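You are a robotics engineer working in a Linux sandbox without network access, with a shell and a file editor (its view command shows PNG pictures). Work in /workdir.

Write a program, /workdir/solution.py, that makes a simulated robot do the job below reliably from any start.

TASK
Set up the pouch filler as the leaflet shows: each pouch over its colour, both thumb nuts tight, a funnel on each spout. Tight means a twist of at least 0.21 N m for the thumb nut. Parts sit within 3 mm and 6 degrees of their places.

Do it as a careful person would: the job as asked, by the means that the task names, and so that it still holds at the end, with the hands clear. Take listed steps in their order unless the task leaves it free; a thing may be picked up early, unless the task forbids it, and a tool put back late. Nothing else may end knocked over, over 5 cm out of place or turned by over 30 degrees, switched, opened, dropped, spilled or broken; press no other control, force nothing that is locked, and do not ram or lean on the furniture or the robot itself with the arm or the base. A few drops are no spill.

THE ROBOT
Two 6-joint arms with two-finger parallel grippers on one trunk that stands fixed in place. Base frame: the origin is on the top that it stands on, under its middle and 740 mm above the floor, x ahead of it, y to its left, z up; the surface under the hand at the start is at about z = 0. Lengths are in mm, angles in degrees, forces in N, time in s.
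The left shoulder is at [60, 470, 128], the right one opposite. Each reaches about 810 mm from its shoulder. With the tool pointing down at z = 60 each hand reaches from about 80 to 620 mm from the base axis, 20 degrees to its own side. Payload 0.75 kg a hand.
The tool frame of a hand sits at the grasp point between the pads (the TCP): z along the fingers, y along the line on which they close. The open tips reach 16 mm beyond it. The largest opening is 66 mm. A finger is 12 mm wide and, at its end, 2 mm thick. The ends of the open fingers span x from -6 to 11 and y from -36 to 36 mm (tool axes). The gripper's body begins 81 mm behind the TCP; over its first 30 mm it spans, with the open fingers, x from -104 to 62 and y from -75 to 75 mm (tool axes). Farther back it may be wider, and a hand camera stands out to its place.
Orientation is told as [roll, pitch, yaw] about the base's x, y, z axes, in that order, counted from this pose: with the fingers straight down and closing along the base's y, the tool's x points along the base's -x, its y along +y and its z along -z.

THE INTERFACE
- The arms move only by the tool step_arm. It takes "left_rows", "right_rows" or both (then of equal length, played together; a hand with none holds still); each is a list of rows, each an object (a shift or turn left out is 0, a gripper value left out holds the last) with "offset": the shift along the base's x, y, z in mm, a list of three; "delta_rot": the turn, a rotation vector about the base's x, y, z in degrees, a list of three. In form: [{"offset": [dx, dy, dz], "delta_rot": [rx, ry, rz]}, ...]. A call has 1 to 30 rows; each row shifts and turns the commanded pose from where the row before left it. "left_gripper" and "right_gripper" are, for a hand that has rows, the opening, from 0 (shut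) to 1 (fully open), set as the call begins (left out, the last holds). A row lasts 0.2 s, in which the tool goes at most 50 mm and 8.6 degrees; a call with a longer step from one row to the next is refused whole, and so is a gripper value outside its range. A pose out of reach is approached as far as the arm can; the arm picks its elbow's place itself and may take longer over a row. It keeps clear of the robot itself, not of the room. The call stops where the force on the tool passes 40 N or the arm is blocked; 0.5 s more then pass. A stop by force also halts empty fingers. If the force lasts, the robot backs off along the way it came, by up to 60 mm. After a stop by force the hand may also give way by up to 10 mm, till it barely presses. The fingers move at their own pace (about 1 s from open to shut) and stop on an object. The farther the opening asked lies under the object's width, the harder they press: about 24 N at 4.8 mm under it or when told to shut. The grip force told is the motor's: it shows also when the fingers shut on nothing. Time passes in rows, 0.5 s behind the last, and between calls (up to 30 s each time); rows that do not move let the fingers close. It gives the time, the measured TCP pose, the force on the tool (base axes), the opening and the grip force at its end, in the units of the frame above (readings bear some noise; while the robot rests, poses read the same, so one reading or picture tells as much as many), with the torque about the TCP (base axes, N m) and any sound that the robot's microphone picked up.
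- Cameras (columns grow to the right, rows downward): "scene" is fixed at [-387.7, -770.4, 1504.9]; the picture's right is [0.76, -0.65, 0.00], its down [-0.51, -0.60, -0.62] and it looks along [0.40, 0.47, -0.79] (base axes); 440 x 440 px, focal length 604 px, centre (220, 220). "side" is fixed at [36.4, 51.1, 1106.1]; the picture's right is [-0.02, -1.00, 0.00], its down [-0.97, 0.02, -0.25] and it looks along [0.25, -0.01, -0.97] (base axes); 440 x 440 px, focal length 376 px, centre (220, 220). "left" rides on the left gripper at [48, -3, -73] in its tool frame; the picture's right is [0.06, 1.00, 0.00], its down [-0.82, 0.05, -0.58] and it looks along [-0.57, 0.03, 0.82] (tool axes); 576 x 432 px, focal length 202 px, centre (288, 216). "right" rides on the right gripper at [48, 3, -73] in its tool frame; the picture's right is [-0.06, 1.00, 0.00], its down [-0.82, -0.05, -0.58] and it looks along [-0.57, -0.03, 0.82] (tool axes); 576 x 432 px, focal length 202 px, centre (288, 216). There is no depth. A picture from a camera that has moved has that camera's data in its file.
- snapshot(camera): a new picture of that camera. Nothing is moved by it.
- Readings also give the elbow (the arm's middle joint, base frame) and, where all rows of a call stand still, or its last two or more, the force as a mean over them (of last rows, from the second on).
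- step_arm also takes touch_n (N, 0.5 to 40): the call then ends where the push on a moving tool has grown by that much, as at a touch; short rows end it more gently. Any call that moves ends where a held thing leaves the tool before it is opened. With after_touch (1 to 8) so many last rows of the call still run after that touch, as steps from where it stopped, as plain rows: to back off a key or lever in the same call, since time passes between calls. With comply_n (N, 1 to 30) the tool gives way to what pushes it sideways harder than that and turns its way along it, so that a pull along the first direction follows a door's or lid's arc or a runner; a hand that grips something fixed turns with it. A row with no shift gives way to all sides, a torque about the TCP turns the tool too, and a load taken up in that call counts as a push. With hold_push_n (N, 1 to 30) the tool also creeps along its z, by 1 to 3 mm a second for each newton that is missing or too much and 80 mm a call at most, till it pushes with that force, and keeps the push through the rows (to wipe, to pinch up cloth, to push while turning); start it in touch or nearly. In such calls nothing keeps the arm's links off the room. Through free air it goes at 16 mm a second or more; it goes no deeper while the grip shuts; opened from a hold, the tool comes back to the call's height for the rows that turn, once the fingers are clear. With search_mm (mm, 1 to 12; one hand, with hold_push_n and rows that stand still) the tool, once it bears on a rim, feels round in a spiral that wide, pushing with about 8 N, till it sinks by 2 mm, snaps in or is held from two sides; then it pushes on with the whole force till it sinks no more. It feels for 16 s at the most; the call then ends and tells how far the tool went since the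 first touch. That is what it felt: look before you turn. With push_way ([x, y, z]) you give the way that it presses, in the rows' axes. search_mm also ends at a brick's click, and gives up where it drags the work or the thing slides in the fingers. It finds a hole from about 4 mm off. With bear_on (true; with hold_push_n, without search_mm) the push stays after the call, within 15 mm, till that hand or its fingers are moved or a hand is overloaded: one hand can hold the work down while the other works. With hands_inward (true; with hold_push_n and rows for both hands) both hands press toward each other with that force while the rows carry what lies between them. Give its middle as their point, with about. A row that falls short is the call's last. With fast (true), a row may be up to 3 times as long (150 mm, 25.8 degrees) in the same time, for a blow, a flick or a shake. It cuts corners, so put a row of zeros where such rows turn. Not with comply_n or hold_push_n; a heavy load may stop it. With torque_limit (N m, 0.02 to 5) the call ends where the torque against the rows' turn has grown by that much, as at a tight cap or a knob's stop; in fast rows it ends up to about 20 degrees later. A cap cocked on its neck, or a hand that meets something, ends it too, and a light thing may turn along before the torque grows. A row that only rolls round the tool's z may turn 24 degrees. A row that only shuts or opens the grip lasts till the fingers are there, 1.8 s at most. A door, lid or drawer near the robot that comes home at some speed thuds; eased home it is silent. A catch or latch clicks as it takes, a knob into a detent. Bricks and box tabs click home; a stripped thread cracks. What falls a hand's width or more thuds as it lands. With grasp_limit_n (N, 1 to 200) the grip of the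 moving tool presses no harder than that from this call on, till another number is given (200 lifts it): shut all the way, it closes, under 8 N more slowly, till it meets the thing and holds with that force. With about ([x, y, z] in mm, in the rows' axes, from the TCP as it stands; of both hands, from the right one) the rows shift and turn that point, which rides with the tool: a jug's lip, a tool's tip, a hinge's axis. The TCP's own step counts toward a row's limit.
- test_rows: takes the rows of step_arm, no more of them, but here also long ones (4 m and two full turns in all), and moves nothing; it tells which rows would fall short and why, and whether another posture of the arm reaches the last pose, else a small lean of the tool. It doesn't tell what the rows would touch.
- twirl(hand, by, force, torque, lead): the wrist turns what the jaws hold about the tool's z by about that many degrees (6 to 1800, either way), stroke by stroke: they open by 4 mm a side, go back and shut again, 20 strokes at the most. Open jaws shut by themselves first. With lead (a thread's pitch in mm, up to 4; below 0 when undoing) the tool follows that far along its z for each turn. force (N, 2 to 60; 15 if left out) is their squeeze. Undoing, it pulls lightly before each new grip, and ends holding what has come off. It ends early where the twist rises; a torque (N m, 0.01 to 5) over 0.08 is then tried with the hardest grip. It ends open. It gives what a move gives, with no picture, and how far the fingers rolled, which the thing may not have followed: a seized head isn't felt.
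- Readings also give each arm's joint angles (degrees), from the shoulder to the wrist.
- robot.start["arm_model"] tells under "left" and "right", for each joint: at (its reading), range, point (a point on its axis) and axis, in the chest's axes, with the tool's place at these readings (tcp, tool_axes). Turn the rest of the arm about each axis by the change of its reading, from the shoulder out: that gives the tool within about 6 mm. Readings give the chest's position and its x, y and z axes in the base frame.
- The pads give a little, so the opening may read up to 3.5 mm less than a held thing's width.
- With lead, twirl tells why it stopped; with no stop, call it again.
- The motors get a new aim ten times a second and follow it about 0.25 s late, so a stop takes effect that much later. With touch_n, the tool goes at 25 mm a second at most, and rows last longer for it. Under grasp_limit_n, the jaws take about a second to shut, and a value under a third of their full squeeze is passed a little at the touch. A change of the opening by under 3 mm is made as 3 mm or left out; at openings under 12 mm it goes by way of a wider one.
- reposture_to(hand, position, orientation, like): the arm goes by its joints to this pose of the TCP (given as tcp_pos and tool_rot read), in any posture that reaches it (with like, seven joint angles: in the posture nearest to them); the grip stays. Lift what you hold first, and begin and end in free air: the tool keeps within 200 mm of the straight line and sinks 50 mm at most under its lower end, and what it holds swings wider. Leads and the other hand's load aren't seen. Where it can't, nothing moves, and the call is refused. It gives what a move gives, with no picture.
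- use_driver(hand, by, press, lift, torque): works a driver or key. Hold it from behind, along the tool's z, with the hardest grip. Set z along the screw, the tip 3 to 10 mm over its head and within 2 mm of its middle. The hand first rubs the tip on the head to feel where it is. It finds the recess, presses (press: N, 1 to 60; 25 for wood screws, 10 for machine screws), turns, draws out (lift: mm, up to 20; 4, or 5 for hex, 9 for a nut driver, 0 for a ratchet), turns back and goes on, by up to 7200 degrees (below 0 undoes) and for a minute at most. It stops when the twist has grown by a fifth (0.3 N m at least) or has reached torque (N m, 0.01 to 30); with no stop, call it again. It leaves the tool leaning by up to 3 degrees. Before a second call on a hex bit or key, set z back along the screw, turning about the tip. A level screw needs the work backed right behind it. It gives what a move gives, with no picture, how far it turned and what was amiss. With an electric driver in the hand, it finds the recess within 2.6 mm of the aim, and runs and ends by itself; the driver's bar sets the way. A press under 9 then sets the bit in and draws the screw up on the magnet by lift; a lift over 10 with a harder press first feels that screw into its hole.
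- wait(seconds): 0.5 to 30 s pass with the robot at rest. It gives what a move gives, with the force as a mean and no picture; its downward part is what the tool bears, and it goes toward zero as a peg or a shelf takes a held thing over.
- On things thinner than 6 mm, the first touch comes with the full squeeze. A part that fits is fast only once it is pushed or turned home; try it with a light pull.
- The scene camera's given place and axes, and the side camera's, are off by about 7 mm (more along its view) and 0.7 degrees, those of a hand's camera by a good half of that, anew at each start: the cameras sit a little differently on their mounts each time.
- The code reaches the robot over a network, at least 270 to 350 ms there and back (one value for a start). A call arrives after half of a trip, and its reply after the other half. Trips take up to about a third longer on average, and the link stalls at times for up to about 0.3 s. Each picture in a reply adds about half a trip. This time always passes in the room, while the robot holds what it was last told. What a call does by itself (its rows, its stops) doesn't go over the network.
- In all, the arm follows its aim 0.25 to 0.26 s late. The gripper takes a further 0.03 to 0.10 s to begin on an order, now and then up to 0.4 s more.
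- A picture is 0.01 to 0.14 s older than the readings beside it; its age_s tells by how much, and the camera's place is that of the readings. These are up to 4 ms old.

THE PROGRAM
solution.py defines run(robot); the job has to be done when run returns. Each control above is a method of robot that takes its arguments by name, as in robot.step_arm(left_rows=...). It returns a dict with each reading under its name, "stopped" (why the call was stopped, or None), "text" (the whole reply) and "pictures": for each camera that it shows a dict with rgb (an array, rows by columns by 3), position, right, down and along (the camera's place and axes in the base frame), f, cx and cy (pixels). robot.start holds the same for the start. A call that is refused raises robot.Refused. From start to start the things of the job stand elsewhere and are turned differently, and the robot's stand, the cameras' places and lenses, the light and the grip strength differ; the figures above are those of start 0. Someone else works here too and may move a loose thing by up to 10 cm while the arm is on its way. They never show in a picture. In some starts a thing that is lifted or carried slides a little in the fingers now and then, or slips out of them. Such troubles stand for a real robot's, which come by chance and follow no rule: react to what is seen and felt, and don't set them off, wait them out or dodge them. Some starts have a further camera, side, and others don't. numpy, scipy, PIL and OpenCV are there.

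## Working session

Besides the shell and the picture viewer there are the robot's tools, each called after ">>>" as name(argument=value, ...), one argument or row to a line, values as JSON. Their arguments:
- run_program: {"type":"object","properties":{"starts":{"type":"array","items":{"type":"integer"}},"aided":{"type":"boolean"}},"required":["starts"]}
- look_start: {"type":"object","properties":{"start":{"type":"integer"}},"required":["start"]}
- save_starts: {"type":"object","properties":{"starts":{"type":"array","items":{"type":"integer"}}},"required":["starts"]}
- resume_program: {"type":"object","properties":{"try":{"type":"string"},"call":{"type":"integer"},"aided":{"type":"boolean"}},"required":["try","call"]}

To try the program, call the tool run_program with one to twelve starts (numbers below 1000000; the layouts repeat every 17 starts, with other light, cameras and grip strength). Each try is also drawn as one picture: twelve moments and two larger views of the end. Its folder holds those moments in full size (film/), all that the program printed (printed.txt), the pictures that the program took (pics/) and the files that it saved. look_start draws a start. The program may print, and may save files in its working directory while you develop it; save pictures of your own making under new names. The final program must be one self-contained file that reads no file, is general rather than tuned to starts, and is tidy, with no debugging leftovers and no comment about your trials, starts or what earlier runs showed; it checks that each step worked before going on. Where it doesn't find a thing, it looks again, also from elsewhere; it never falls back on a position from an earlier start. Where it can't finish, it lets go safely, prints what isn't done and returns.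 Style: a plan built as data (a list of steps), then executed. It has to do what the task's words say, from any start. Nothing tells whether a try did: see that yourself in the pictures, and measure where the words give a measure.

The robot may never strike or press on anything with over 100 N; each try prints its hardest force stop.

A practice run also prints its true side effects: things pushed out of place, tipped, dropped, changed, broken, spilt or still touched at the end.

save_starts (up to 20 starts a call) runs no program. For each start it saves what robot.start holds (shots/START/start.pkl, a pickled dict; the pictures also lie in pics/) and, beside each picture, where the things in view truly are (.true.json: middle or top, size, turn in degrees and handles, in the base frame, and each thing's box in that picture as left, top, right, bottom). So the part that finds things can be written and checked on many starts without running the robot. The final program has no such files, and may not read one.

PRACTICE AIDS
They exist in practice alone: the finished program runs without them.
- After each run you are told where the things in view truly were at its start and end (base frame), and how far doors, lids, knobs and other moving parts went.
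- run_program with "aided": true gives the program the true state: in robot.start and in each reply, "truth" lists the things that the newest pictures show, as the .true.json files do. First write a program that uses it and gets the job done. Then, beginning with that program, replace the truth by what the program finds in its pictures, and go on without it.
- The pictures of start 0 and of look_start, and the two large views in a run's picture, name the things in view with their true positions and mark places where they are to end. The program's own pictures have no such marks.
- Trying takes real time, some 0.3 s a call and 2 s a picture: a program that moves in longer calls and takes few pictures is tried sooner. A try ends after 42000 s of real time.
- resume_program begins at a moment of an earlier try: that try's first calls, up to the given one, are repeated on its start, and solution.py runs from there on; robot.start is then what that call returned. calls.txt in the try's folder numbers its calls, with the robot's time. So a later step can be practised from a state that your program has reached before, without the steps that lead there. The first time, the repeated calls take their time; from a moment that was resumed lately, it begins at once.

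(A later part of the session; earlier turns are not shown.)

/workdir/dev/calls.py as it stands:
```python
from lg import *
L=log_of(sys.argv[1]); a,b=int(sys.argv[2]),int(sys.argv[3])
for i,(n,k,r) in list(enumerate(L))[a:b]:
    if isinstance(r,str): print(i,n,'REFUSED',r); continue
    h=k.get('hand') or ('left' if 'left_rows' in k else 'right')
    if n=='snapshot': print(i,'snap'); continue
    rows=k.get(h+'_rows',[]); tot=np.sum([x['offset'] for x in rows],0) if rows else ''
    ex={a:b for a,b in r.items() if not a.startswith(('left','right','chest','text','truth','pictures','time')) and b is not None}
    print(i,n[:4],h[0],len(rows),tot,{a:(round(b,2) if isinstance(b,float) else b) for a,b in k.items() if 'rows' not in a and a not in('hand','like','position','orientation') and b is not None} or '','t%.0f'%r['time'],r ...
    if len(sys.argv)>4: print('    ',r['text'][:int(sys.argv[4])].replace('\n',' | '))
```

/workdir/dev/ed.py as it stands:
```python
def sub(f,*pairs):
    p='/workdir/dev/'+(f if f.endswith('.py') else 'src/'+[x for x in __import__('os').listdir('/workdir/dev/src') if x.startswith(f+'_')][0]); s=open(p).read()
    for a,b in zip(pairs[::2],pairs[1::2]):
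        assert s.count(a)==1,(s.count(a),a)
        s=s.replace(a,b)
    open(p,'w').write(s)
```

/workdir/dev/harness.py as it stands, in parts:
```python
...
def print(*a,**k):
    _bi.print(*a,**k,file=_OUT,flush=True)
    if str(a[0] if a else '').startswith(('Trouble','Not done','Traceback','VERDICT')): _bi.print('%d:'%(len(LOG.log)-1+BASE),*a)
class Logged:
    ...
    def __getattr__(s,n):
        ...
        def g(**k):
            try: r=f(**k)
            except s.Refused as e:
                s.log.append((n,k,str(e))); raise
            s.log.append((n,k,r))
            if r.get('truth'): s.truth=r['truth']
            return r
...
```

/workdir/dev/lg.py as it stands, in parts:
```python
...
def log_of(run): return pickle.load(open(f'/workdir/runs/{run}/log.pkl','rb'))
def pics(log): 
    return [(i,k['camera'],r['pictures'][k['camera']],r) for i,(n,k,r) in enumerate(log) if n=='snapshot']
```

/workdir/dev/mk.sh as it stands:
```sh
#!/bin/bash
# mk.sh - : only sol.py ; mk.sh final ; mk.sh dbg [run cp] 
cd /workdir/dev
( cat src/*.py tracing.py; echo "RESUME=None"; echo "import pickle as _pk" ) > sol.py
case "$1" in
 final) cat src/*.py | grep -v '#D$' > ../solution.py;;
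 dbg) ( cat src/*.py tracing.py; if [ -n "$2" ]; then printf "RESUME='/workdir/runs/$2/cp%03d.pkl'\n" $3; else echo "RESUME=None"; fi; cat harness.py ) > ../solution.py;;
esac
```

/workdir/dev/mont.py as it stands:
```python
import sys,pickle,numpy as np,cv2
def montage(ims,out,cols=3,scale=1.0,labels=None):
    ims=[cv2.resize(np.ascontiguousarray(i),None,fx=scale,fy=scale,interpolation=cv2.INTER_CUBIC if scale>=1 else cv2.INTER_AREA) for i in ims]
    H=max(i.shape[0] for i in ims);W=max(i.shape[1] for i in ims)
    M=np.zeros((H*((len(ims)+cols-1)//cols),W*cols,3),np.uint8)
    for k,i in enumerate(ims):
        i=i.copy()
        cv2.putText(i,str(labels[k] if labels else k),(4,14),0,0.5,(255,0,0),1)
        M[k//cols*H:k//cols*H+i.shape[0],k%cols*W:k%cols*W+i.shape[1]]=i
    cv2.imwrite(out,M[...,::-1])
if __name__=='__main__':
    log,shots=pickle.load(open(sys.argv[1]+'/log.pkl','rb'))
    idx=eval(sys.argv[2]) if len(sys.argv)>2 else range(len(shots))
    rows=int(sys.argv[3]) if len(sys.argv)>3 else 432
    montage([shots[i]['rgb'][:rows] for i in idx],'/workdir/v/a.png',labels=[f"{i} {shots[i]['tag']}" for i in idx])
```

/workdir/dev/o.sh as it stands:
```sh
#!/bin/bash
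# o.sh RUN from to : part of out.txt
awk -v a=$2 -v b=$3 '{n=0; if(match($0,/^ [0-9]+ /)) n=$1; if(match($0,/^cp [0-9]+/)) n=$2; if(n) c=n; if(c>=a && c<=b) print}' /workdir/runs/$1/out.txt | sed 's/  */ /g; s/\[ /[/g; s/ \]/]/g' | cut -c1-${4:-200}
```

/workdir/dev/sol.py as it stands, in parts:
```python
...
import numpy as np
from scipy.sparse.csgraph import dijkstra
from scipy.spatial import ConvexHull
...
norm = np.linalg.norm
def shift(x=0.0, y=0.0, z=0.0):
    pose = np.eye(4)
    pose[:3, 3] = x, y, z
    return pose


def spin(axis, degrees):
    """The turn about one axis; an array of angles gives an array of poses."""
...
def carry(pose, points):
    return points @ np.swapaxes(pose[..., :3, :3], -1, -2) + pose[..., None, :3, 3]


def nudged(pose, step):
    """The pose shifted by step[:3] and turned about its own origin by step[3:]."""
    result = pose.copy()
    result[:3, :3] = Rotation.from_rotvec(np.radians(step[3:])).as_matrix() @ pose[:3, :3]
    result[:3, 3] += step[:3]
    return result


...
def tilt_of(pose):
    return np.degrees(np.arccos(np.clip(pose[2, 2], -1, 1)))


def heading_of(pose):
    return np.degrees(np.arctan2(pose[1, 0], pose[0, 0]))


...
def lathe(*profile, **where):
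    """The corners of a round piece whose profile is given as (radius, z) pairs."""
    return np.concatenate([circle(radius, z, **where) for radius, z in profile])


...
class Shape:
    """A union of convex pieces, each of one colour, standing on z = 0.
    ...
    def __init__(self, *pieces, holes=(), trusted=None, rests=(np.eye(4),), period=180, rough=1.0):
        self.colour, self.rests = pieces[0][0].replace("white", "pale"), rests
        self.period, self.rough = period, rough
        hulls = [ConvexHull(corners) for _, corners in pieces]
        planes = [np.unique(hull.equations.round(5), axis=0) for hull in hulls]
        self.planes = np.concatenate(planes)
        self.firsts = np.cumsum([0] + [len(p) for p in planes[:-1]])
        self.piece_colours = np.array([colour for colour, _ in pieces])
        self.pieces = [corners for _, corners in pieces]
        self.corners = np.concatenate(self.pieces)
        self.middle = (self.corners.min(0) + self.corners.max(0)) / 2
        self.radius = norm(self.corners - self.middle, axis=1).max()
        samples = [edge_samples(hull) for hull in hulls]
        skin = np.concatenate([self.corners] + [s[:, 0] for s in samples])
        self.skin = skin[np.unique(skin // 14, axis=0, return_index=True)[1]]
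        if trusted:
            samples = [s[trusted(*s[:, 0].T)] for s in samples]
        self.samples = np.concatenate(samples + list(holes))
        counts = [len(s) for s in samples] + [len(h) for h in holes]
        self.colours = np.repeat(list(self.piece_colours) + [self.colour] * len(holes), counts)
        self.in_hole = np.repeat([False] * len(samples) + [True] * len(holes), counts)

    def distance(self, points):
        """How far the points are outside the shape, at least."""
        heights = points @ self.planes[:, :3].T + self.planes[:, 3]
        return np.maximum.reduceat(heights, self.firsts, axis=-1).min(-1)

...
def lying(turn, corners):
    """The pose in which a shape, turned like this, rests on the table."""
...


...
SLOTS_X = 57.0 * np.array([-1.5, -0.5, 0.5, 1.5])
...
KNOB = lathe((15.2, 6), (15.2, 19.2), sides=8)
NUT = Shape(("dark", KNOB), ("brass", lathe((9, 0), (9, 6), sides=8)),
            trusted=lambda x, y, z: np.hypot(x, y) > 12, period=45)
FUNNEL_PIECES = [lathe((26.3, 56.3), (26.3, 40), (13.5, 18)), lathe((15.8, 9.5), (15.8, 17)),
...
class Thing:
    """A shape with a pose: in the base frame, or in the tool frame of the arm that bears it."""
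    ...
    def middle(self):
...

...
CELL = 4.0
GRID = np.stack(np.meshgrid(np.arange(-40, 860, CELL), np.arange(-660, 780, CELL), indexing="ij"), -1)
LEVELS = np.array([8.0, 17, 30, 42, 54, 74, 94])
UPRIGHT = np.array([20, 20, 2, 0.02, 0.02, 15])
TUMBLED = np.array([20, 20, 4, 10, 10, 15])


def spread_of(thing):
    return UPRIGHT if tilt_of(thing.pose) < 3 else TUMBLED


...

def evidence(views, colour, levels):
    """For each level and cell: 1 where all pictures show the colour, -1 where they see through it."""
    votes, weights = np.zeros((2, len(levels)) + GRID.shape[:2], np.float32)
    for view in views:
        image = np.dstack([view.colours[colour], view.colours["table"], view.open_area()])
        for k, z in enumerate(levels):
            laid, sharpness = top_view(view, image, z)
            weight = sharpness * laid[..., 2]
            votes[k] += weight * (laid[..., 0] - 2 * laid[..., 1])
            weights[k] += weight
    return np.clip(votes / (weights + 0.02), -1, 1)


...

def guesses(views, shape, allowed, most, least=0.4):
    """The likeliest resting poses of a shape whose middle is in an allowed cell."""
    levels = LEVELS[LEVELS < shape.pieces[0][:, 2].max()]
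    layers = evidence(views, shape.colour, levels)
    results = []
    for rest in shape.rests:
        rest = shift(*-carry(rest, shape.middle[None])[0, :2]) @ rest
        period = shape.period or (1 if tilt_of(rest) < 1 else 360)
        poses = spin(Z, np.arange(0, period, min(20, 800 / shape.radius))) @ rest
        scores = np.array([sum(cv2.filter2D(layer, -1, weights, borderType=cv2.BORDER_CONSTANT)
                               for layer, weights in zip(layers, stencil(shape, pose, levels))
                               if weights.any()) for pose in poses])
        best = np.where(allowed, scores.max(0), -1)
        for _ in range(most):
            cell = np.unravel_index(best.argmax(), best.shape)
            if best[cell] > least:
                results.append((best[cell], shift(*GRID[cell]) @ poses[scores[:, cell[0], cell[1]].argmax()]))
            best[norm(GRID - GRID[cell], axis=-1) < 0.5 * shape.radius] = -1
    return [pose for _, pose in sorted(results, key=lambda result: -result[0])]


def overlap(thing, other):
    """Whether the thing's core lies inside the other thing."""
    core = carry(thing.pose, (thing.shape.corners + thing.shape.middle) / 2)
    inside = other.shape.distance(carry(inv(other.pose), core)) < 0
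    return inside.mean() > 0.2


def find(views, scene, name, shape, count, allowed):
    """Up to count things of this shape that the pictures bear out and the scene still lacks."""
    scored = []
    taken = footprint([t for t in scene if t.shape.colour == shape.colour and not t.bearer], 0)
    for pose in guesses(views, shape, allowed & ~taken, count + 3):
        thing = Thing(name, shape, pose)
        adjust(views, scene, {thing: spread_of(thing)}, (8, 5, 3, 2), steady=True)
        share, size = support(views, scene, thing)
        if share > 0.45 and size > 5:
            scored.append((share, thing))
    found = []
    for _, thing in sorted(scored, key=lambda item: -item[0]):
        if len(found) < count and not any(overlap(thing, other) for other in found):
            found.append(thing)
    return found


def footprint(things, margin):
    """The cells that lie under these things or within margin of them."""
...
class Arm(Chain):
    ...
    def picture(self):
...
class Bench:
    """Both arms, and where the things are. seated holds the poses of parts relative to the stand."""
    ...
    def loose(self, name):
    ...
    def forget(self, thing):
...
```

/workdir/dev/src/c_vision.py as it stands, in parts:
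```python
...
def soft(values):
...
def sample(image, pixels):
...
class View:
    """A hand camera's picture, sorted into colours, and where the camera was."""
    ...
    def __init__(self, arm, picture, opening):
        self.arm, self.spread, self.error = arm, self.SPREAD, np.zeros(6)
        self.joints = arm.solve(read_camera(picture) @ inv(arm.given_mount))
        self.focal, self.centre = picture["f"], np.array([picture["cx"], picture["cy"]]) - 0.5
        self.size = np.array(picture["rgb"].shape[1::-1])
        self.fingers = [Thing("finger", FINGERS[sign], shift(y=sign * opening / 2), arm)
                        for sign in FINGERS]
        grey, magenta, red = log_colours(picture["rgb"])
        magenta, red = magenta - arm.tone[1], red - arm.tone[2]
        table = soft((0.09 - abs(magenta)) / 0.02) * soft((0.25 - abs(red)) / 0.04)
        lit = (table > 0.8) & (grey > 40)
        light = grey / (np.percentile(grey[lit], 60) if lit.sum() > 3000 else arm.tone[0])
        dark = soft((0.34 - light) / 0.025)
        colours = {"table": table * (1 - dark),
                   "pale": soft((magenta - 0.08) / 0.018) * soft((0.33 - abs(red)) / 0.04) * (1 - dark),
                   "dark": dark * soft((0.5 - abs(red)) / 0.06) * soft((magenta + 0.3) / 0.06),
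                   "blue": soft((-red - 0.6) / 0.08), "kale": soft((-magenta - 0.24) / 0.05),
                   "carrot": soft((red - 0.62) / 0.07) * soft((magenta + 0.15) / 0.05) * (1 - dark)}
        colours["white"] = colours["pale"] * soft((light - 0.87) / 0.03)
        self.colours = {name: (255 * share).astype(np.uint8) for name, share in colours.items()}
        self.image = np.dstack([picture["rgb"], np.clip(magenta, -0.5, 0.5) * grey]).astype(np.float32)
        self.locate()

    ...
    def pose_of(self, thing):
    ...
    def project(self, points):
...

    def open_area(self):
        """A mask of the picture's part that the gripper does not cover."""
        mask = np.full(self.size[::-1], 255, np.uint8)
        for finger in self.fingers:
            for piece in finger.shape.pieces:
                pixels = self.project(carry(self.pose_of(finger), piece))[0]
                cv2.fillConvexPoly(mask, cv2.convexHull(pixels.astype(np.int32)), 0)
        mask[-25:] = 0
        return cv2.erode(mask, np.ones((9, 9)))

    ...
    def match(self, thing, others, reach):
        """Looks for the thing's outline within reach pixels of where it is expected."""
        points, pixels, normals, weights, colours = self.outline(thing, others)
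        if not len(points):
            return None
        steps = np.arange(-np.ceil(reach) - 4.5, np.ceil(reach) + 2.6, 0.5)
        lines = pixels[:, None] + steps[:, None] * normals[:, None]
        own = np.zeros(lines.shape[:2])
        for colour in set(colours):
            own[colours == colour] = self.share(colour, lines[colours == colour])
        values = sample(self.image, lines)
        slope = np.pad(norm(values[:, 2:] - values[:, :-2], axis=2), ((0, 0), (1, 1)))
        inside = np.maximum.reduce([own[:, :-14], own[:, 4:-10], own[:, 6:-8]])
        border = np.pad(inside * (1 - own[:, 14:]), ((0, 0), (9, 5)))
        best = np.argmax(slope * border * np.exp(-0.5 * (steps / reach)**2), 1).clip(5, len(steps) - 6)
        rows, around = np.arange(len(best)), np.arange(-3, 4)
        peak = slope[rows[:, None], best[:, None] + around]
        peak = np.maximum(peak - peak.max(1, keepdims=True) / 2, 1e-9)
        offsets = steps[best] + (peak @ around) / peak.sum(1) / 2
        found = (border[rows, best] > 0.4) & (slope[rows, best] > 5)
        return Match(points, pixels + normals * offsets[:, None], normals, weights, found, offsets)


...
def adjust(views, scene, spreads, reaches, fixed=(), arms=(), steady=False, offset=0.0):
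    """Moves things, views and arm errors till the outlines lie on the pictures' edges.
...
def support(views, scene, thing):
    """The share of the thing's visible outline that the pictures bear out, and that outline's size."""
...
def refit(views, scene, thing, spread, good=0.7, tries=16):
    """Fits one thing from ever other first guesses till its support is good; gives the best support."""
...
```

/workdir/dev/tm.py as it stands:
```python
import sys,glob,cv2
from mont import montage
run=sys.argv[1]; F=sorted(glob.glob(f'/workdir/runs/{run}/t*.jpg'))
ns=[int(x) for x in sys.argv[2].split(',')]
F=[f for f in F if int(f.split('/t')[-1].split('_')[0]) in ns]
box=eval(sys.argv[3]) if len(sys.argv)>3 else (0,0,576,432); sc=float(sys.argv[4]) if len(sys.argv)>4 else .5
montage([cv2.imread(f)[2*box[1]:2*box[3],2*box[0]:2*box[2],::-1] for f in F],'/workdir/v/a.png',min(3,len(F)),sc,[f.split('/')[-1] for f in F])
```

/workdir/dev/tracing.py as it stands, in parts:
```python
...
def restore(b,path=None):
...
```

```bash
cd /workdir/dev; free -m | head -2; python calls.py 018_start1 890 903 | cut -c1-220; echo; python calls.py 018_start1 776 788 | cut -c1-220; echo; python calls.py 018_start1 1024 1038 | cut -c1-260; ./o.sh 018_start3 270 570 | cut -c1-190; cat lg.py
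```

```text
               total        used        free      shared  buff/cache   available
Mem:            3984         355        3450          13         403        3628
890 step r 2 [ 3.87 -0.93  2.69]  t1551 [364.4, -160.8, 166.8] [-1.5, -2.4, -1.4] w 27.5 33.5 
891 step r 2 [0.8  2.17 0.33]  t1552 [364.5, -159.2, 167.1] [-1.6, -2.0, -0.6] w 27.5 33.0 
892 step r 2 [-0.58 -3.25  7.37]  t1553 [366.2, -159.6, 167.0] [2.9, 3.0, 0.0] w 27.5 32.9 
893 step r 2 [-1.47  0.31 -5.25]  t1555 [365.7, -160.3, 163.4] [3.1, 2.9, 0.3] w 27.5 33.7 
894 step r 5 [ -1.59   2.62 -11.84]  t1557 [364.8, -159.4, 163.1] [0.3, -0.5, 5.4] w 27.5 33.7 
895 step r 8 [0 0 0] {'hold_push_n': 6, 'push_way': [0, 0, -1]} t1559 [364.7, -159.3, 163.1] [0.9, -0.2, 6.3] w 27.5 33.5 
896 repo r 0   t1560 [364.6, -159.3, 163.1] [-0.3, 1.2, -0.3] w 27.5 32.6 
897 step r 2 [-0.3   5.31 -3.51]  t1561 [364.9, -157.2, 162.9] [-1.8, -2.3, 0.9] w 27.5 32.7 
898 step r 5 [ 0.02 -8.45  7.21]  t1563 [365.5, -159.0, 162.7] [3.0, 3.4, -0.1] w 27.5 32.7 
899 step r 2 [ 1.08  3.44 -4.08]  t1564 [365.7, -159.1, 162.9] [-2.5, -1.2, -0.3] w 27.5 32.8 
900 step r 2 [ 0.2 -0.1  0.2]  t1566 [365.8, -159.0, 163.1] [-0.9, -1.3, -2.0] w 27.5 32.9 
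901 step r 3 [0. 0. 0.] {'right_gripper': 0.64} t1567 [365.8, -158.8, 163.4] [0.6, 0.8, -0.3] w 41.6 0.2 
902 step r 5 [-0.37 -0.4  13.63]  t1569 [366.1, -158.9, 171.1] [0.2, 0.4, -1.9] w 41.6 0.0 

776 step l 5 [-0.46  1.14 10.9 ]  t1314 [360.1, 151.4, 164.6] [0.6, -1.9, -1.2] w 27.5 32.2 
777 step l 2 [ 1.35 -3.21  1.56]  t1315 [362.0, 149.4, 165.8] [1.5, -1.3, -0.6] w 27.5 33.5 
778 step l 2 [-1.69 -1.13 -4.48]  t1316 [361.9, 148.1, 162.5] [2.5, -3.1, -0.4] w 27.5 33.2 
779 step l 5 [  1.14   1.46 -12.28]  t1318 [360.4, 148.2, 161.0] [-1.1, 0.4, 1.9] w 27.5 33.5 
780 step l 8 [0 0 0] {'hold_push_n': 6, 'push_way': [0, 0, -1]} t1321 [359.9, 148.1, 158.1] [-0.6, 0.3, 2.5] w 27.5 33.2 
781 repo l 0   t1322 [359.9, 148.1, 158.1] [1.3, -0.2, 0.1] w 27.5 33.2 
782 step l 2 [0.36 5.28 3.51]  t1323 [359.8, 148.2, 157.9] [4.6, -6.8, 1.2] w 27.5 33.6 
783 step l 2 [-0.29 -6.35 -6.89]  t1324 [359.9, 148.1, 158.0] [-2.4, 2.4, -0.2] w 27.5 32.9 
784 step l 2 [-0.07  1.07  3.27]  t1326 [359.9, 148.1, 158.0] [-0.5, 0.4, 2.9] w 27.5 33.1 
785 step l 2 [0. 0. 0.]  t1327 [359.9, 148.1, 158.0] [-0.9, 0.6, 1.9] w 27.5 33.0 
786 step l 3 [0. 0. 0.] {'left_gripper': 0.64} t1328 [360.4, 147.8, 157.9] [1.3, -0.8, 1.5] w 41.6 0.0 
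787 step l 5 [-0.33  0.33 13.68]  t1330 [359.7, 147.7, 165.0] [0.2, -0.1, -1.1] w 41.6 0.2 

1024 step r 2 [-2.34  0.26 -6.59]  t1786 [365.7, -158.9, 166.6] [0.2, 0.2, 0.6] w 27.5 32.9 
1025 step r 2 [ 0.72 -2.36 -2.44]  t1787 [365.6, -159.0, 166.1] [-0.9, 1.1, 8.4] w 27.5 33.5 
1026 step r 8 [0 0 0] {'hold_push_n': 6, 'push_way': [0, 0, -1]} t1789 [365.6, -159.0, 166.1] [-0.3, 1.6, 7.9] w 27.5 32.8 
1027 repo r 0   t1790 [365.7, -159.0, 166.1] [0.2, 0.2, 0.4] w 27.5 33.1 
1028 step r 2 [-0.29  5.33 -3.52]  t1792 [366.5, -156.6, 166.3] [-2.3, -2.8, 1.2] w 27.5 33.1 
1029 step r 5 [-0.12 -9.14  6.81]  t1794 [365.6, -159.7, 166.1] [2.8, 2.9, 0.7] w 27.5 33.3 
1030 step r 2 [ 0.41  3.11 -3.3 ]  t1795 [365.7, -159.8, 166.1] [-0.4, 0.4, -0.6] w 27.5 32.7 
1031 step r 8 [0 0 0] {'hold_push_n': 6, 'push_way': [0, 0, -1], 'search_mm': 6} t1808 [363.0, -162.5, 161.3] [0.5, 0.4, -3.1] w 27.8 33.0 {'stopped': 'stopped in row 8 (right hand): it sank and bears again, or is held from two sides; the commanded pose is now
1032 repo r 0   t1809 [363.1, -162.4, 161.3] [0.0, 1.1, 0.2] w 27.8 33.4 
1033 step r 2 [-0.3   5.32 -3.47]  t1810 [363.4, -162.0, 161.4] [-4.9, -5.8, 1.3] w 27.8 32.5 
1034 step r 5 [ 0.64 -7.34  6.9 ]  t1812 [363.3, -162.3, 161.2] [0.9, 2.9, 0.7] w 27.8 33.1 
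1035 step r 2 [-0.03  2.22 -3.51]  t1813 [363.3, -162.4, 161.3] [-0.9, 0.8, 0.0] w 27.8 33.2 
1036 step r 2 [-0.  -0.1  0.1]  t1814 [363.3, -162.4, 161.3] [0.8, 0.3, 0.5] w 27.8 32.7 
1037 step r 3 [0. 0. 0.] {'right_gripper': 0.64} t1816 [363.3, -162.3, 161.4] [-0.2, 0.7, -0.2] w 41.6 0.0 
 273 seat stand s0.96/47 e[0. 0. -1.3] y0.0 t0.0/0 carrot s0.58/55 e[1. 1.9 0.1] y-1.0 t0.4/1 slip [0.7 -1.5 0.2 0. 0.2 0.1]
 275 seat rack s0.95/37 e[-0. -1. -0.3] y0.0 t0.0/0 carrot s0.60/55 e[1.5 1.6 0.5] y-0.9 t0.3/1 slip [0.7 -1.3 0.2 -0. 0.2 0.1]
Trouble in seating the carrot at -28 mm along the stand: stopped in row 5 (right hand): the held thing left the tool; the commanded pose is now the measured one
scene bri[120 107] sta[355 -13] hol[432 263] car[466 -93] nut[119 -152] nut[142 -84] fun[389 221] fun[524 397] fun[475 124] fun[380 436] gauge [1.8 2.3]
cp 335 STEP carrot right 0.2 [466. -93.] [355. -42.] lean 20
 338 approach carrot s0.76/81 e[0.7 -0.3 -1.1] y0.0 t0.0/0 slip [-0.1 0.6 -0.3 -0.2 0.2 -0.1]
 340 approach carrot s0.78/81 e[1.4 -0.1 -1.2] y-0.0 t0.0/0 slip [0.2 0.9 0.2 -0.3 0.3 -0.1]
 343 approach carrot s0.73/81 e[0.6 -0.3 -2.2] y-0.9 t0.0/0 slip [0. 0.8 -1.6 -0.5 0.1 -0.1]
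 gripped 11.5 [-0.5 -1.9 -1.8] 7.8
 352 pick carrot s0.76/64 e[0.1 0. -0.8] y-0.6 t0.4/0 slip [-0.1 0.4 -0.6 -0.1 0.1 -0.1]
 refit 0.54>0.65 kept
 357 seat stand s0.80/46 e[0. 0. -1.3] y0.0 t0.0/0 carrot s0.54/64 e[0.3 5.9 -0.8] y-3.8 t0.2/10 slip [0.7 -0.7 -0.3 0.1 0. 0.1]
 refit 0.30>0.70 [0.8 -0.6 -1.2 2.5 14.5 8.4]
 360 seat stand s0.82/38 e[0. 0. -1.3] y0.0 t0.0/0 carrot s0.73/77 e[-0.6 0.9 -1.4] y1.0 t14.7/18 slip [0.6 -1.1 -0.3 0.2 -0.1 0.]
 over [-0.6 -1. 42.] z23 [-0.8 5.1 31.] press [-3.4 3.2 31.9] search [4.1 -4.7 28.8]
 refit 0.33>0.81 [0.7 0.6 0.2 1.8 25.7 6.]
 375 seat rack s0.50/5 e[-0. -0. -0.3] y0.0 t0.0/0 carrot s0.86/61 e[-0.2 2.5 -2.3] y0.1 t26.3/28 slip [0.1 -0.2 -0. -0. -0.1 0.]
 refit 0.49>0.66 [-2.3 -0.8 1. 0. 12. 0.2]
 378 seat stand s0.04/12 e[0. 0. -1.3] y0.0 t0.0/0 carrot s0.69/59 e[1.2 3.8 -0.9] y2.6 t12.1/20 slip [0. 0. 0. 0. 0. 0.]
Trouble in seating the carrot at -28 mm along the stand: the stand is no longer where it was seen
 386 put_down carrot s0.64/59 e[-2.7 2.3 0.] y2.8 t0.5/8 slip [0.3 -0.7 0.6 0.1 0.1 0.1]
 397 put_down carrot s0.72/57 e[-1.2 0.4 -0.2] y-1.1 t0.0/0 slip [-0.6 -0.9 1.1 0. -0.2 0.1]
scene bri[120 107] sta[355 -13] hol[432 263] car[226 -128] nut[119 -152] nut[142 -84] fun[389 221] fun[524 397] fun[475 124] fun[380 436] gauge [1.8 2.3]
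cp 450 STEP carrot right 0.1 [227. -129.] [355. -40.] lean 10
 453 approach carrot s0.79/73 e[0.1 -0.6 -0.9] y-0.4 t0.0/0 slip [-0.3 1.2 -0.2 -0.1 -0.2 0.2]
 456 approach carrot s0.83/83 e[-0. -0.4 -0.8] y-0.5 t0.0/0 slip [-0.2 1.1 -0.3 -0.1 -0.3 0.2]
 459 approach carrot s0.81/84 e[-0.3 -0.4 -0.7] y-0.1 t0.0/0 slip [-0.5 1. -0.3 0. -0.3 0.2]
 gripped 11.7 [-1.6 -0.5 -1.7] 7.8
 466 pick carrot s0.72/66 e[-0.1 -0.5 -0.1] y0.7 t0.1/0 slip [-0.1 1.5 -0.1 -0.2 -0.2 0.1]
 refit 0.48>0.71 [1. 0.3 -3.7 0.7 10.5 0.2]
 470 seat stand s0.83/43 e[0. 0. -1.3] y0.0 t0.0/0 carrot s0.73/61 e[-0.4 -0.8 -2.3] y0.4 t10.4/10 slip [-0.2 -0.6 -0.1 0.1 -0. 0.]
 refit 0.31>0.61 [-3.2 0.6 3.2 0.5 10.5 1.2]
 473 seat rack s0.93/27 e[-0. -0. -0.4] y0.0 t0.0/0 carrot s0.64/80 e[-1.8 1.4 -0.5] y0.1 t10.8/16 slip [-0.3 -0.5 -0. 0. -0.1 0.1]
 over [-1.2 -0.7 41.1] z23 [-1.8 3.9 32.6] press [-4.5 1.4 32.8] search [-2.8 -2.7 32.8]
 refit 0.30>0.69 [0.9 -1. -1.2 2.4 18.7 0.7]
 488 seat stand s0.64/9 e[0. 0. -1.3] y0.0 t0.0/0 carrot s0.73/69 e[-1. 4. -3.] y-1.5 t18.5/26 slip [-0.2 -0.8 -0.1 0.1 -0.1 0.]
 refit 0.55>0.69 kept
 491 seat stand s0.36/17 e[0. 0. -1.3] y0.0 t0.0/0 carrot s0.55/69 e[1.4 12. -2.1] y-0.8 t0.3/18 slip [-0.4 -0.4 0.8 -0.1 -0.2 0.1]
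Trouble in seating the carrot at -28 mm along the stand: the stand is no longer where it was seen
 499 put_down carrot s0.61/72 e[-11.7 1. -2.2] y-0.4 t0.2/16 slip [0. 0.7 -0.9 0. 0. 0.1]
 510 put_down carrot s0.31/68 e[-21.9 9.5 -0.9] y-12.5 t0.0/0 slip [0.6 0.2 -0.1 -0. 0.1 0.1]
Trouble in seating the carrot at -28 mm along the stand: the carrot did not stay where it was set down
 survey carrot [241. -118. 59.] 0.56/569
scene bri[120 107] sta[355 -13] hol[432 263] car[241 -118] nut[119 -151] nut[142 -84] fun[389 221] fun[524 397] fun[475 124] fun[380 436] gauge [1.9 2.2]
Not done: seating the carrot at -28 mm along the stand
Not done: seating the carrot at -86 mm along the stand
Not done: seating the bridge at +0 mm along the stand
Not done: seating the nut at +150 mm along the stand
Not done: tightening the nut at +150 mm along the stand
Not done: seating the nut at -150 mm along the stand
Not done: tightening the nut at -150 mm along the stand
Not done: seating the funnel at -86 mm along the stand
Not done: seating the funnel at -28 mm along the stand
Not done: seating the funnel at +28 mm along the stand
Not done: seating the funnel at +86 mm along the stand
Not done: checking the finished filler
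VERDICT r0.0 b289.1y45 p0.5y2 f384.7 p1.5 f385.9 p7.8t12 f191.8 p115.3y-90 f178.3 n268.3 n260.7 cpu 55
import pickle,sys,time,os
os.system('/workdir/dev/mk.sh -')
from sol import *
import sol
from mont import montage
np.set_printoptions(precision=2,suppress=True,linewidth=170)
def log_of(run): return pickle.load(open(f'/workdir/runs/{run}/log.pkl','rb'))
def pics(log): 
    return [(i,k['camera'],r['pictures'][k['camera']],r) for i,(n,k,r) in enumerate(log) if n=='snapshot']
```

```bash
cd /workdir/dev; python tm.py 018_start0 184,189,227,232,274,325 "(100,0,476,400)" 0.6
```

```text
(no output)
```

View /workdir/v/a.png

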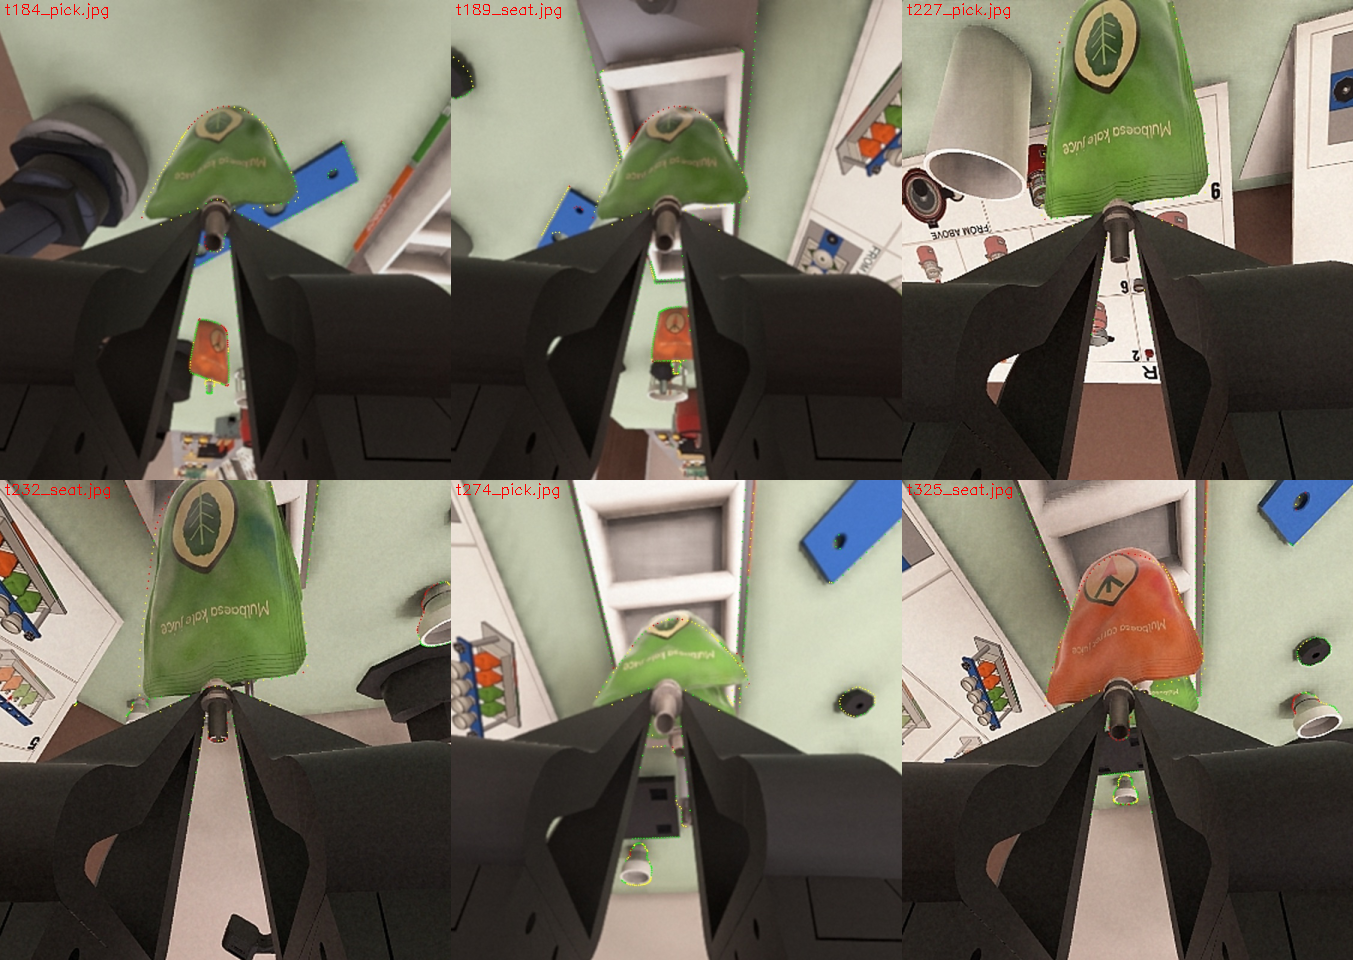

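```bash
cd /workdir/dev; ./o.sh 018_start1 960 982; ls ../runs/018_start1/pics | sed -n '1,6p;$p'; ls ../runs/018_start1/pics | wc -l; python - <<'E'
from lg import *
L=log_of('018_start1'); P=pics(L); print(len(P))
ims=[(i,p['rgb']) for i,c,p,r in P if 904<=i<=906 or 962<i<982]
montage([x[60:330,150:430] for i,x in ims],'/workdir/v/a.png',3,1.6,[str(i) for i,x in ims])
import glob
f=sorted(glob.glob('/workdir/runs/018_start1/pics/*.png')); print(f[4:8]); print((cv2.imread(f[4])[...,::-1]==P[0][2]['rgb']).all(), P[0][0], P[0][2].keys())
E
```

```text
cp 962 RELAY nut right 5.8 [374. -124.] [281. -247.] lean 30
 966 approach nut s0.89/26 e[-1. -0.8 -1.5] y0.0 t39.7/45 slip [-1.5 0.3 0.5 -0.1 -0.4 0.]
 969 approach nut s0.93/28 e[-0.8 -1. -0.5] y0.0 t44.1/45 slip [-1.1 0.2 0.1 -0.1 -0.3 -0.]
 971 approach nut s0.97/28 e[-1. -1.1 0.8] y0.0 t45.4/45 slip [-1.1 0.2 0.6 0. -0.3 0.1]
 gripped 27.8 [-0. 0.3 -1.5] 33.2
 refit 0.71>0.94 [0.2 -0.1 -1.3 0.6 -1. 0.4]
 978 pick nut s0.94/17 e[-0.4 -1. 0.2] y0.0 t44.2/45 slip [-1.6 -0.1 0.1 0.1 -0.3 -0.1]
 981 put_down nut s0.94/17 e[0.9 0.6 -0.3] y0.0 t0.3/1 slip [0.2 0.7 -0.2 -0. -0. -0.2]
000_left.json
000_left.png
000_right.json
000_right.png
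000_scene.json
000_scene.png
998_left.png
490
241
['/workdir/runs/018_start1/pics/008_left.png', '/workdir/runs/018_start1/pics/010_left.png', '/workdir/runs/018_start1/pics/013_left.png', '/workdir/runs/018_start1/pics/015_left.png']
True 6 dict_keys(['position', 'right', 'down', 'along', 'f', 'cx', 'cy', 'age_s', 'rgb'])
```

View /workdir/v/a.png

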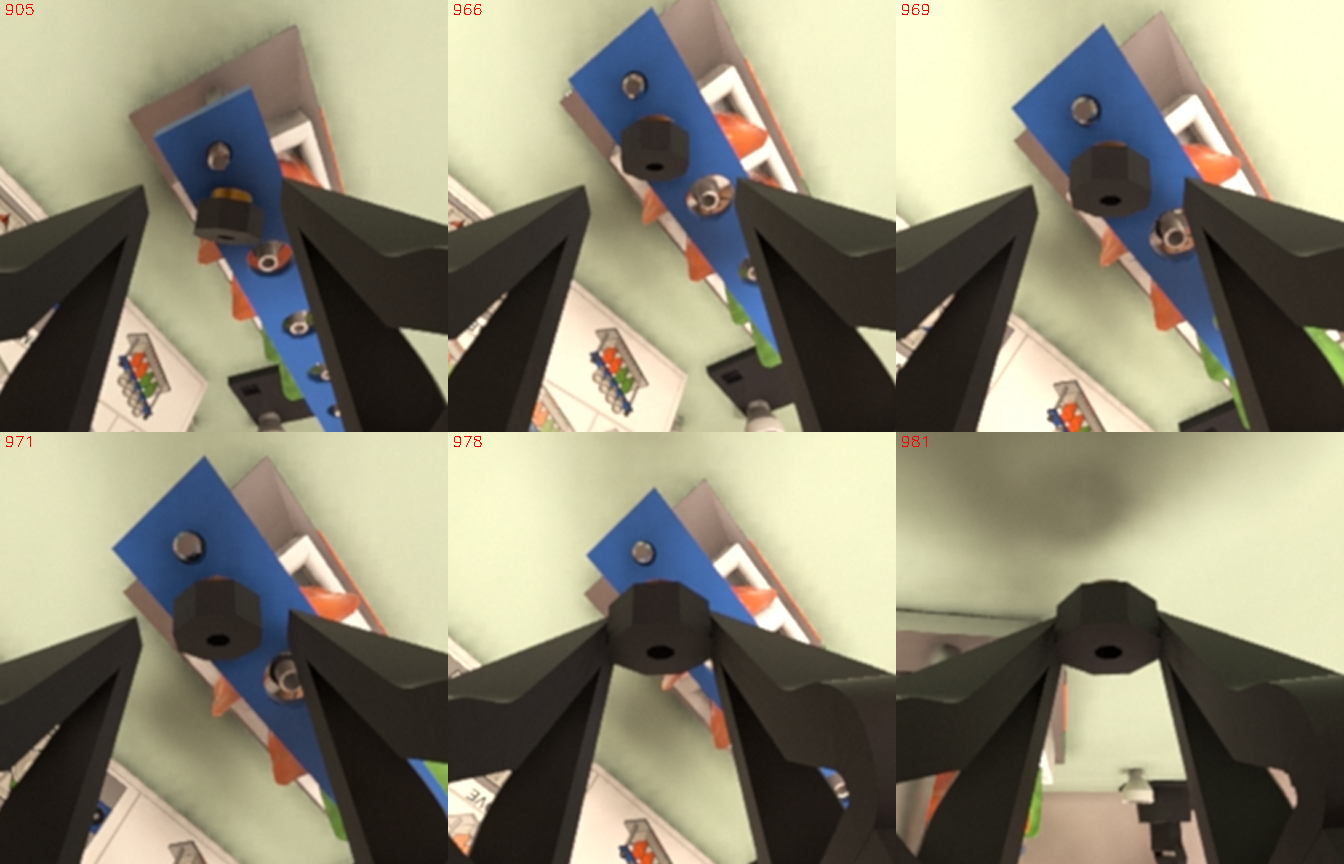

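```bash
cd /workdir/dev; cat ed.py; cp -r src /tmp/src_018; python - <<'E'
from ed import sub
sub('a','''from scipy.sparse.csgraph''','''from scipy.ndimage import map_coordinates
from scipy.sparse.csgraph''',
'''    result = pose.copy()
    result[:3, :3] = Rotation.from_rotvec(np.radians(step[3:])).as_matrix() @ pose[:3, :3]
    result[:3, 3] += step[:3]
''','''    result = pose + np.zeros(step.shape[:-1] + (4, 4))
    result[..., :3, :3] = Rotation.from_rotvec(np.radians(step[..., 3:])).as_matrix() @ pose[..., :3, :3]
    result[..., :3, 3] += step[..., :3]
''')
sub('b','''        self.middle = (self''','''        self.feet = self.corners[self.corners[:, Z] < 1]
        self.middle = (self''',
'''NUT = Shape(("dark", KNOB), ("brass", lathe((9, 0), (9, 6), sides=8)),
            trusted=lambda x, y, z: np.hypot(x, y) > 12, period=45)''',
'''NUT = Shape(("dark", KNOB), ("brass", lathe((9, 0), (9, 6), sides=8)), period=45,
            trusted=lambda x, y, z: (np.hypot(x, y) > 12) | (z < 1),
            rests=(np.eye(4), lying(spin(Y, 90) @ spin(Z, 22.5), KNOB)))''')
sub('c','''                   "blue": soft((-red - 0.6) / 0.08), "kale": soft((-magenta - 0.24) / 0.05),
''','''                   "blue": soft((-red - 0.6) / 0.08), "brass": soft((red - 0.7) / 0.08),
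                   "kale": soft((-magenta - 0.24) / 0.05),
''',
'''        self.image = np.dstack([picture["rgb"], np.clip(magenta, -0.5, 0.5) * grey]).astype(np.float32)
''','''        self.image = np.dstack([picture["rgb"], 128 + np.clip(magenta, -0.5, 0.5) * grey]).astype(np.uint8)
''',
'''    def open_area(self):
        """A mask of the picture's part that the gripper does not cover."""
        mask = np.full(self.size[::-1], 255, np.uint8)
        for finger in self.fingers:
            for piece in finger.shape.pieces:
                pixels = self.project(carry(self.pose_of(finger), piece))[0]
                cv2.fillConvexPoly(mask, cv2.convexHull(pixels.astype(np.int32)), 0)
''','''    def open_area(self, things=()):
        """A mask of the picture's part that neither the gripper nor these things cover."""
        mask = np.full(self.size[::-1], 255, np.uint8)
        for thing in [*self.fingers, *things]:
            for piece in thing.shape.pieces:
                pixels, depth = self.project(carry(self.pose_of(thing), piece))
                if thing.bearer or depth.min() > 10:
                    cv2.fillConvexPoly(mask, cv2.convexHull(pixels.astype(np.int32)), 0)
''',
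'''        values = sample(self.image, lines)
''','''        values = sample(self.image, lines).astype(float)
''')
open('src/c_vision.py','a').write('''

def follow(views, scene, thing, spread, enough, gain=0.15):
    """Moves a thing that has too little support, if the pictures clearly favour another pose."""
    before, kept = thing.pose, support(views, scene, thing)[0]
    if kept < enough:
        share, size = refit(views, scene, thing, spread, max(enough, kept + gain) + 0.05)
        if share < kept + gain or size < 8:
            thing.pose = before
        print("   follow %s %.2f>%.2f" % (thing.name, kept, share), thing.error.round(1) if thing.pose is not before else "kept")  #D
    return thing.pose is not before
''')
sub('d','''TUMBLED = np.array([20, 20, 4, 10, 10, 15])


def spread_of(thing):
    return UPRIGHT if tilt_of(thing.pose) < 3 else TUMBLED
''','''TUMBLED = np.array([20, 20, 10, 12, 12, 15])


def spread_of(thing):
    return UPRIGHT if tilt_of(thing.pose) < 0.3 else TUMBLED
''',
'''def evidence(views, colour, levels):
    """For each level and cell: 1 where all pictures show the colour, -1 where they see through it."""
''','''def evidence(views, colour, levels, known=()):
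    """For each level and cell: 1 where all pictures show the colour, -1 where they see through it.

    The parts of the pictures that the known things cover do not count.
    """
''','view.colours["table"], view.open_area()])\n        for k','view.colours["table"], view.open_area(known)])\n        for k',
'''def guesses(views, shape, allowed, most, least=0.4):
    """The likeliest resting poses of a shape whose middle is in an allowed cell."""''',
'''def guesses(views, shape, allowed, most, least=0.4):
    """The likeliest poses of a shape that rests on the table with its middle in an allowed cell."""''',
'''def overlap(thing, other):''','''def tumbles(views, scene, shape, origin):
    """Likely poses, of any turn and height, for a shape that has fallen from the origin pose."""
    step, random = 8.0, np.random.default_rng(len(views))
    levels = np.arange(-step, 200, step)
    known = [thing for thing in scene if thing.shape.colour == shape.colour]
    layers = evidence(views, shape.colour, levels, known)
    layers[0] = -1
    points = random.uniform(-1, 1, (3000, 3)) * (shape.corners.max(0) - shape.middle + 12)
    outside = shape.distance(points + shape.middle)
    inner, fringe = points[outside < 0][:60], points[(outside > 3) & (outside < 12)][:60]

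    def scores(poses):
        cells = (carry(poses, np.r_[inner, fringe]) - (*GRID[0, 0], -step)) / (CELL, CELL, step)
        values = map_coordinates(layers, np.moveaxis(cells, -1, 0)[[Z, X, Y]], order=1, mode="nearest")
        return values[:, :len(inner)].mean(1) - 0.6 * values[:, len(inner):].mean(1)

    start = origin @ shift(*shape.middle)
    steps = random.normal(size=(12000, 6)) * (90, 90, 0, 100, 100, 100) * random.random((12000, 1))
    steps[:, Z] = -random.random(12000) * start[Z, 3]
    poses = nudged(start, steps)
    straight_down = poses[norm(steps[:, [0, 1, 3, 4, 5]], axis=1).argsort()[:12]]
    poses = poses[scores(poses).argsort()[-120:]]
    for size in np.geomspace(12, 2, 120):
        others = nudged(poses, random.normal(size=(len(poses), 6)) * size * np.repeat([1, 70 / shape.radius], 3))
        poses = np.where((scores(others) > scores(poses))[:, None, None], others, poses)
    return list(np.r_[poses[scores(poses).argsort()[::-2][:40]], straight_down] @ shift(*-shape.middle))


def overlap(thing, other):''',
'''def find(views, scene, name, shape, count, allowed):
    """Up to count things of this shape that the pictures bear out and the scene still lacks."""
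    scored = []
    taken = footprint([t for t in scene if t.shape.colour == shape.colour and not t.bearer], 0)
    for pose in guesses(views, shape, allowed & ~taken, count + 3):
        thing = Thing(name, shape, pose)
        adjust(views, scene, {thing: spread_of(thing)}, (8, 5, 3, 2), steady=True)
        share, size = support(views, scene, thing)
        if share > 0.45 and size > 5:
            scored.append((share, thing))
    found = []
    for _, thing in sorted(scored, key=lambda item: -item[0]):
        if len(found) < count and not any(overlap(thing, other) for other in found):
            found.append(thing)
    return found
''','''def find(views, scene, name, shape, count, poses):
    """Up to count things of this shape, near these poses, that the pictures show and the scene lacks."""
    scored = []
    for pose in poses:
        thing = Thing(name, shape, pose)
        adjust(views, scene, {thing: spread_of(thing)}, (8, 5, 3, 2), steady=True)
        share, size = support(views, scene, thing)
        if share > SHOWN and size > 5 and carry(thing.pose, shape.corners)[:, Z].min() > -3 - shape.rough:
            scored.append(((share - SHOWN) * size, thing))
    trace_find(scored)  #D
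    found, twins = [], [thing for thing in scene if thing.shape is shape]
    for _, thing in sorted(scored, key=lambda item: -item[0]):
        if len(found) < count and not any(overlap(thing, other) for other in found + twins):
            found.append(thing)
    return found
''','''UPRIGHT = np''','''SHOWN = 0.45
UPRIGHT = np''')
E
cat >> tracing.py <<'E'
FINDS=[]
def trace_find(scored): FINDS[:]=sorted(scored,key=lambda x:-x[0])
E
cat > t7.py <<'E'
from lg import *
import glob
def bench_at(run,n):
    L=log_of(run)
    class R: start=L[0][2]
    b=Bench(R); f=max((f for f in glob.glob(f'/workdir/runs/{run}/cp*.pkl') if int(f.split('cp')[-1][:-4])<=n),key=lambda f:int(f.split('cp')[-1][:-4]))
    restore(b,f); return b,L
def views_in(b,L,a,z,run):
    A={x.hand:x for x in b.arms}
    return [View(A[c],p,r[c+'_gripper_width'] if c+'_gripper_width' in r else 66) for i,c,p,r in pics(L,run) if a<=i<=z]
if __name__=='__main__':
  for run,n,z,slot in (('018_start0',477,533,0),('018_start3',278,335,1)):
    b,L=bench_at(run,n); V=views_in(b,L,n,z,run); print(len(V))
    tgt=b.stand.pose@shift(SLOTS_X[slot],0,55)@spin(Z,90)
    T=[t for t in L[z-2][2].get('truth') or L[z-3][2]['truth'] if 'carrot' in t['name']]; print([(t['centre'],t['tilt'],t['yaw']) for t in T],sol.GAUGE)
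    t=min(b.loose('carrot'),key=lambda t:abs(t.pose[1,3]-(-37 if slot==0 else -314))); b.forget(t)
    t0=time.time(); P=tumbles(V,b.scene,t.shape,tgt); print(time.time()-t0)
    F=find(V,b.scene,'carrot',t.shape,1,P); print(time.time()-t0)
    for m,x in sol.FINDS[:14]: print('%.0f'%m,x.middle.round(),'%.0f %.0f'%(tilt_of(x.pose),heading_of(x.pose)),np.round(support(V,b.scene,x),2))
    print(len(sol.FINDS))
E
python - <<'E'
import re
s=open('lg.py').read()
s=s[:s.index('def pics(')]+'''def pics(log,run=None):
    P=[(i,k['camera'],r['pictures'][k['camera']],r) for i,(n,k,r) in enumerate(log) if n=='snapshot']
    if P and 'rgb' not in P[0][2]:
        import glob
        F=sorted((f for f in glob.glob(f'/workdir/runs/{run}/pics/*.png') if not f.split('/')[-1].startswith('000')),key=lambda f:int(f.split('/')[-1].split('_')[0]))
        assert len(F)==len(P),(len(F),len(P))
        P=[(i,c,Lazy(p,f),r) for (i,c,p,r),f in zip(P,F)]
    return P
class Lazy(dict):
    def __init__(s,p,f): super().__init__(p); s.f=f
    def __missing__(s,k): return cv2.imread(s.f)[...,::-1].copy()
'''
open('lg.py','w').write(s)
s=open('harness.py').read()
s=s.replace("s.log.append((n,k,r))\n","s.log.append((n,k,{**r,'pictures':{c:{a:b for a,b in p.items() if a!='rgb'} for c,p in (r.get('pictures') or {}).items()}}))\n")
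open('harness.py','w').write(s)
E
python t7.py
```

```text
def sub(f,*pairs):
    p='/workdir/dev/'+(f if f.endswith('.py') else 'src/'+[x for x in __import__('os').listdir('/workdir/dev/src') if x.startswith(f+'_')][0]); s=open(p).read()
    for a,b in zip(pairs[::2],pairs[1::2]):
        assert s.count(a)==1,(s.count(a),a)
        s=s.replace(a,b)
    open(p,'w').write(s)
24
[([388.0, -27.0, 79.0], 37, 162.0), ([370.0, 20.0, 72.0], 0, -177.0)] [-4.84 -1.71  0.  ]
0.8230445384979248
7.655566453933716
98 [382. -30.  80.] 37 161 [  0.81 271.66]
98 [382. -30.  80.] 37 161 [  0.81 271.45]
98 [382. -30.  80.] 37 161 [  0.81 271.65]
97 [382. -30.  80.] 37 161 [  0.81 271.67]
97 [382. -30.  80.] 37 161 [  0.81 271.68]
88 [381. -29.  80.] 38 160 [  0.76 281.79]
67 [383. -29.  81.] 39 160 [  0.68 289.73]
45 [380. -31.  76.] 37 163 [  0.63 253.36]
3 [386. -27.  74.] 30 167 [  0.46 235.74]
9
24
[([350.0, -41.0, 72.0], 0, -180.0), ([464.0, -94.0, 60.0], 0, -93.0)] [1.72 1.63 0.  ]
0.8424675464630127
8.239880800247192
103 [352. -40.  70.] 0 -180 [  0.85 254.93]
102 [352. -40.  71.] 0 -180 [  0.85 255.21]
102 [352. -40.  70.] 0 -180 [  0.85 254.95]
102 [352. -40.  71.] 1 -180 [  0.85 256.  ]
102 [352. -40.  71.] 0 -180 [  0.85 255.69]
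102 [352. -40.  71.] 0 -180 [  0.85 255.24]
99 [352. -40.  71.] 1 -180 [  0.83 256.48]
99 [352. -40.  71.] 1 -180 [  0.83 256.81]
96 [351. -40.  71.] 1 180 [  0.83 255.43]
95 [351. -40.  71.] 1 180 [  0.82 255.87]
93 [352. -40.  72.] 0 180 [  0.81 258.12]
92 [351. -40.  72.] 2 -180 [  0.8  260.46]
90 [352. -40.  73.] 0 180 [  0.8  258.67]
88 [351. -40.  72.] 1 -180 [  0.79 260.95]
18
```

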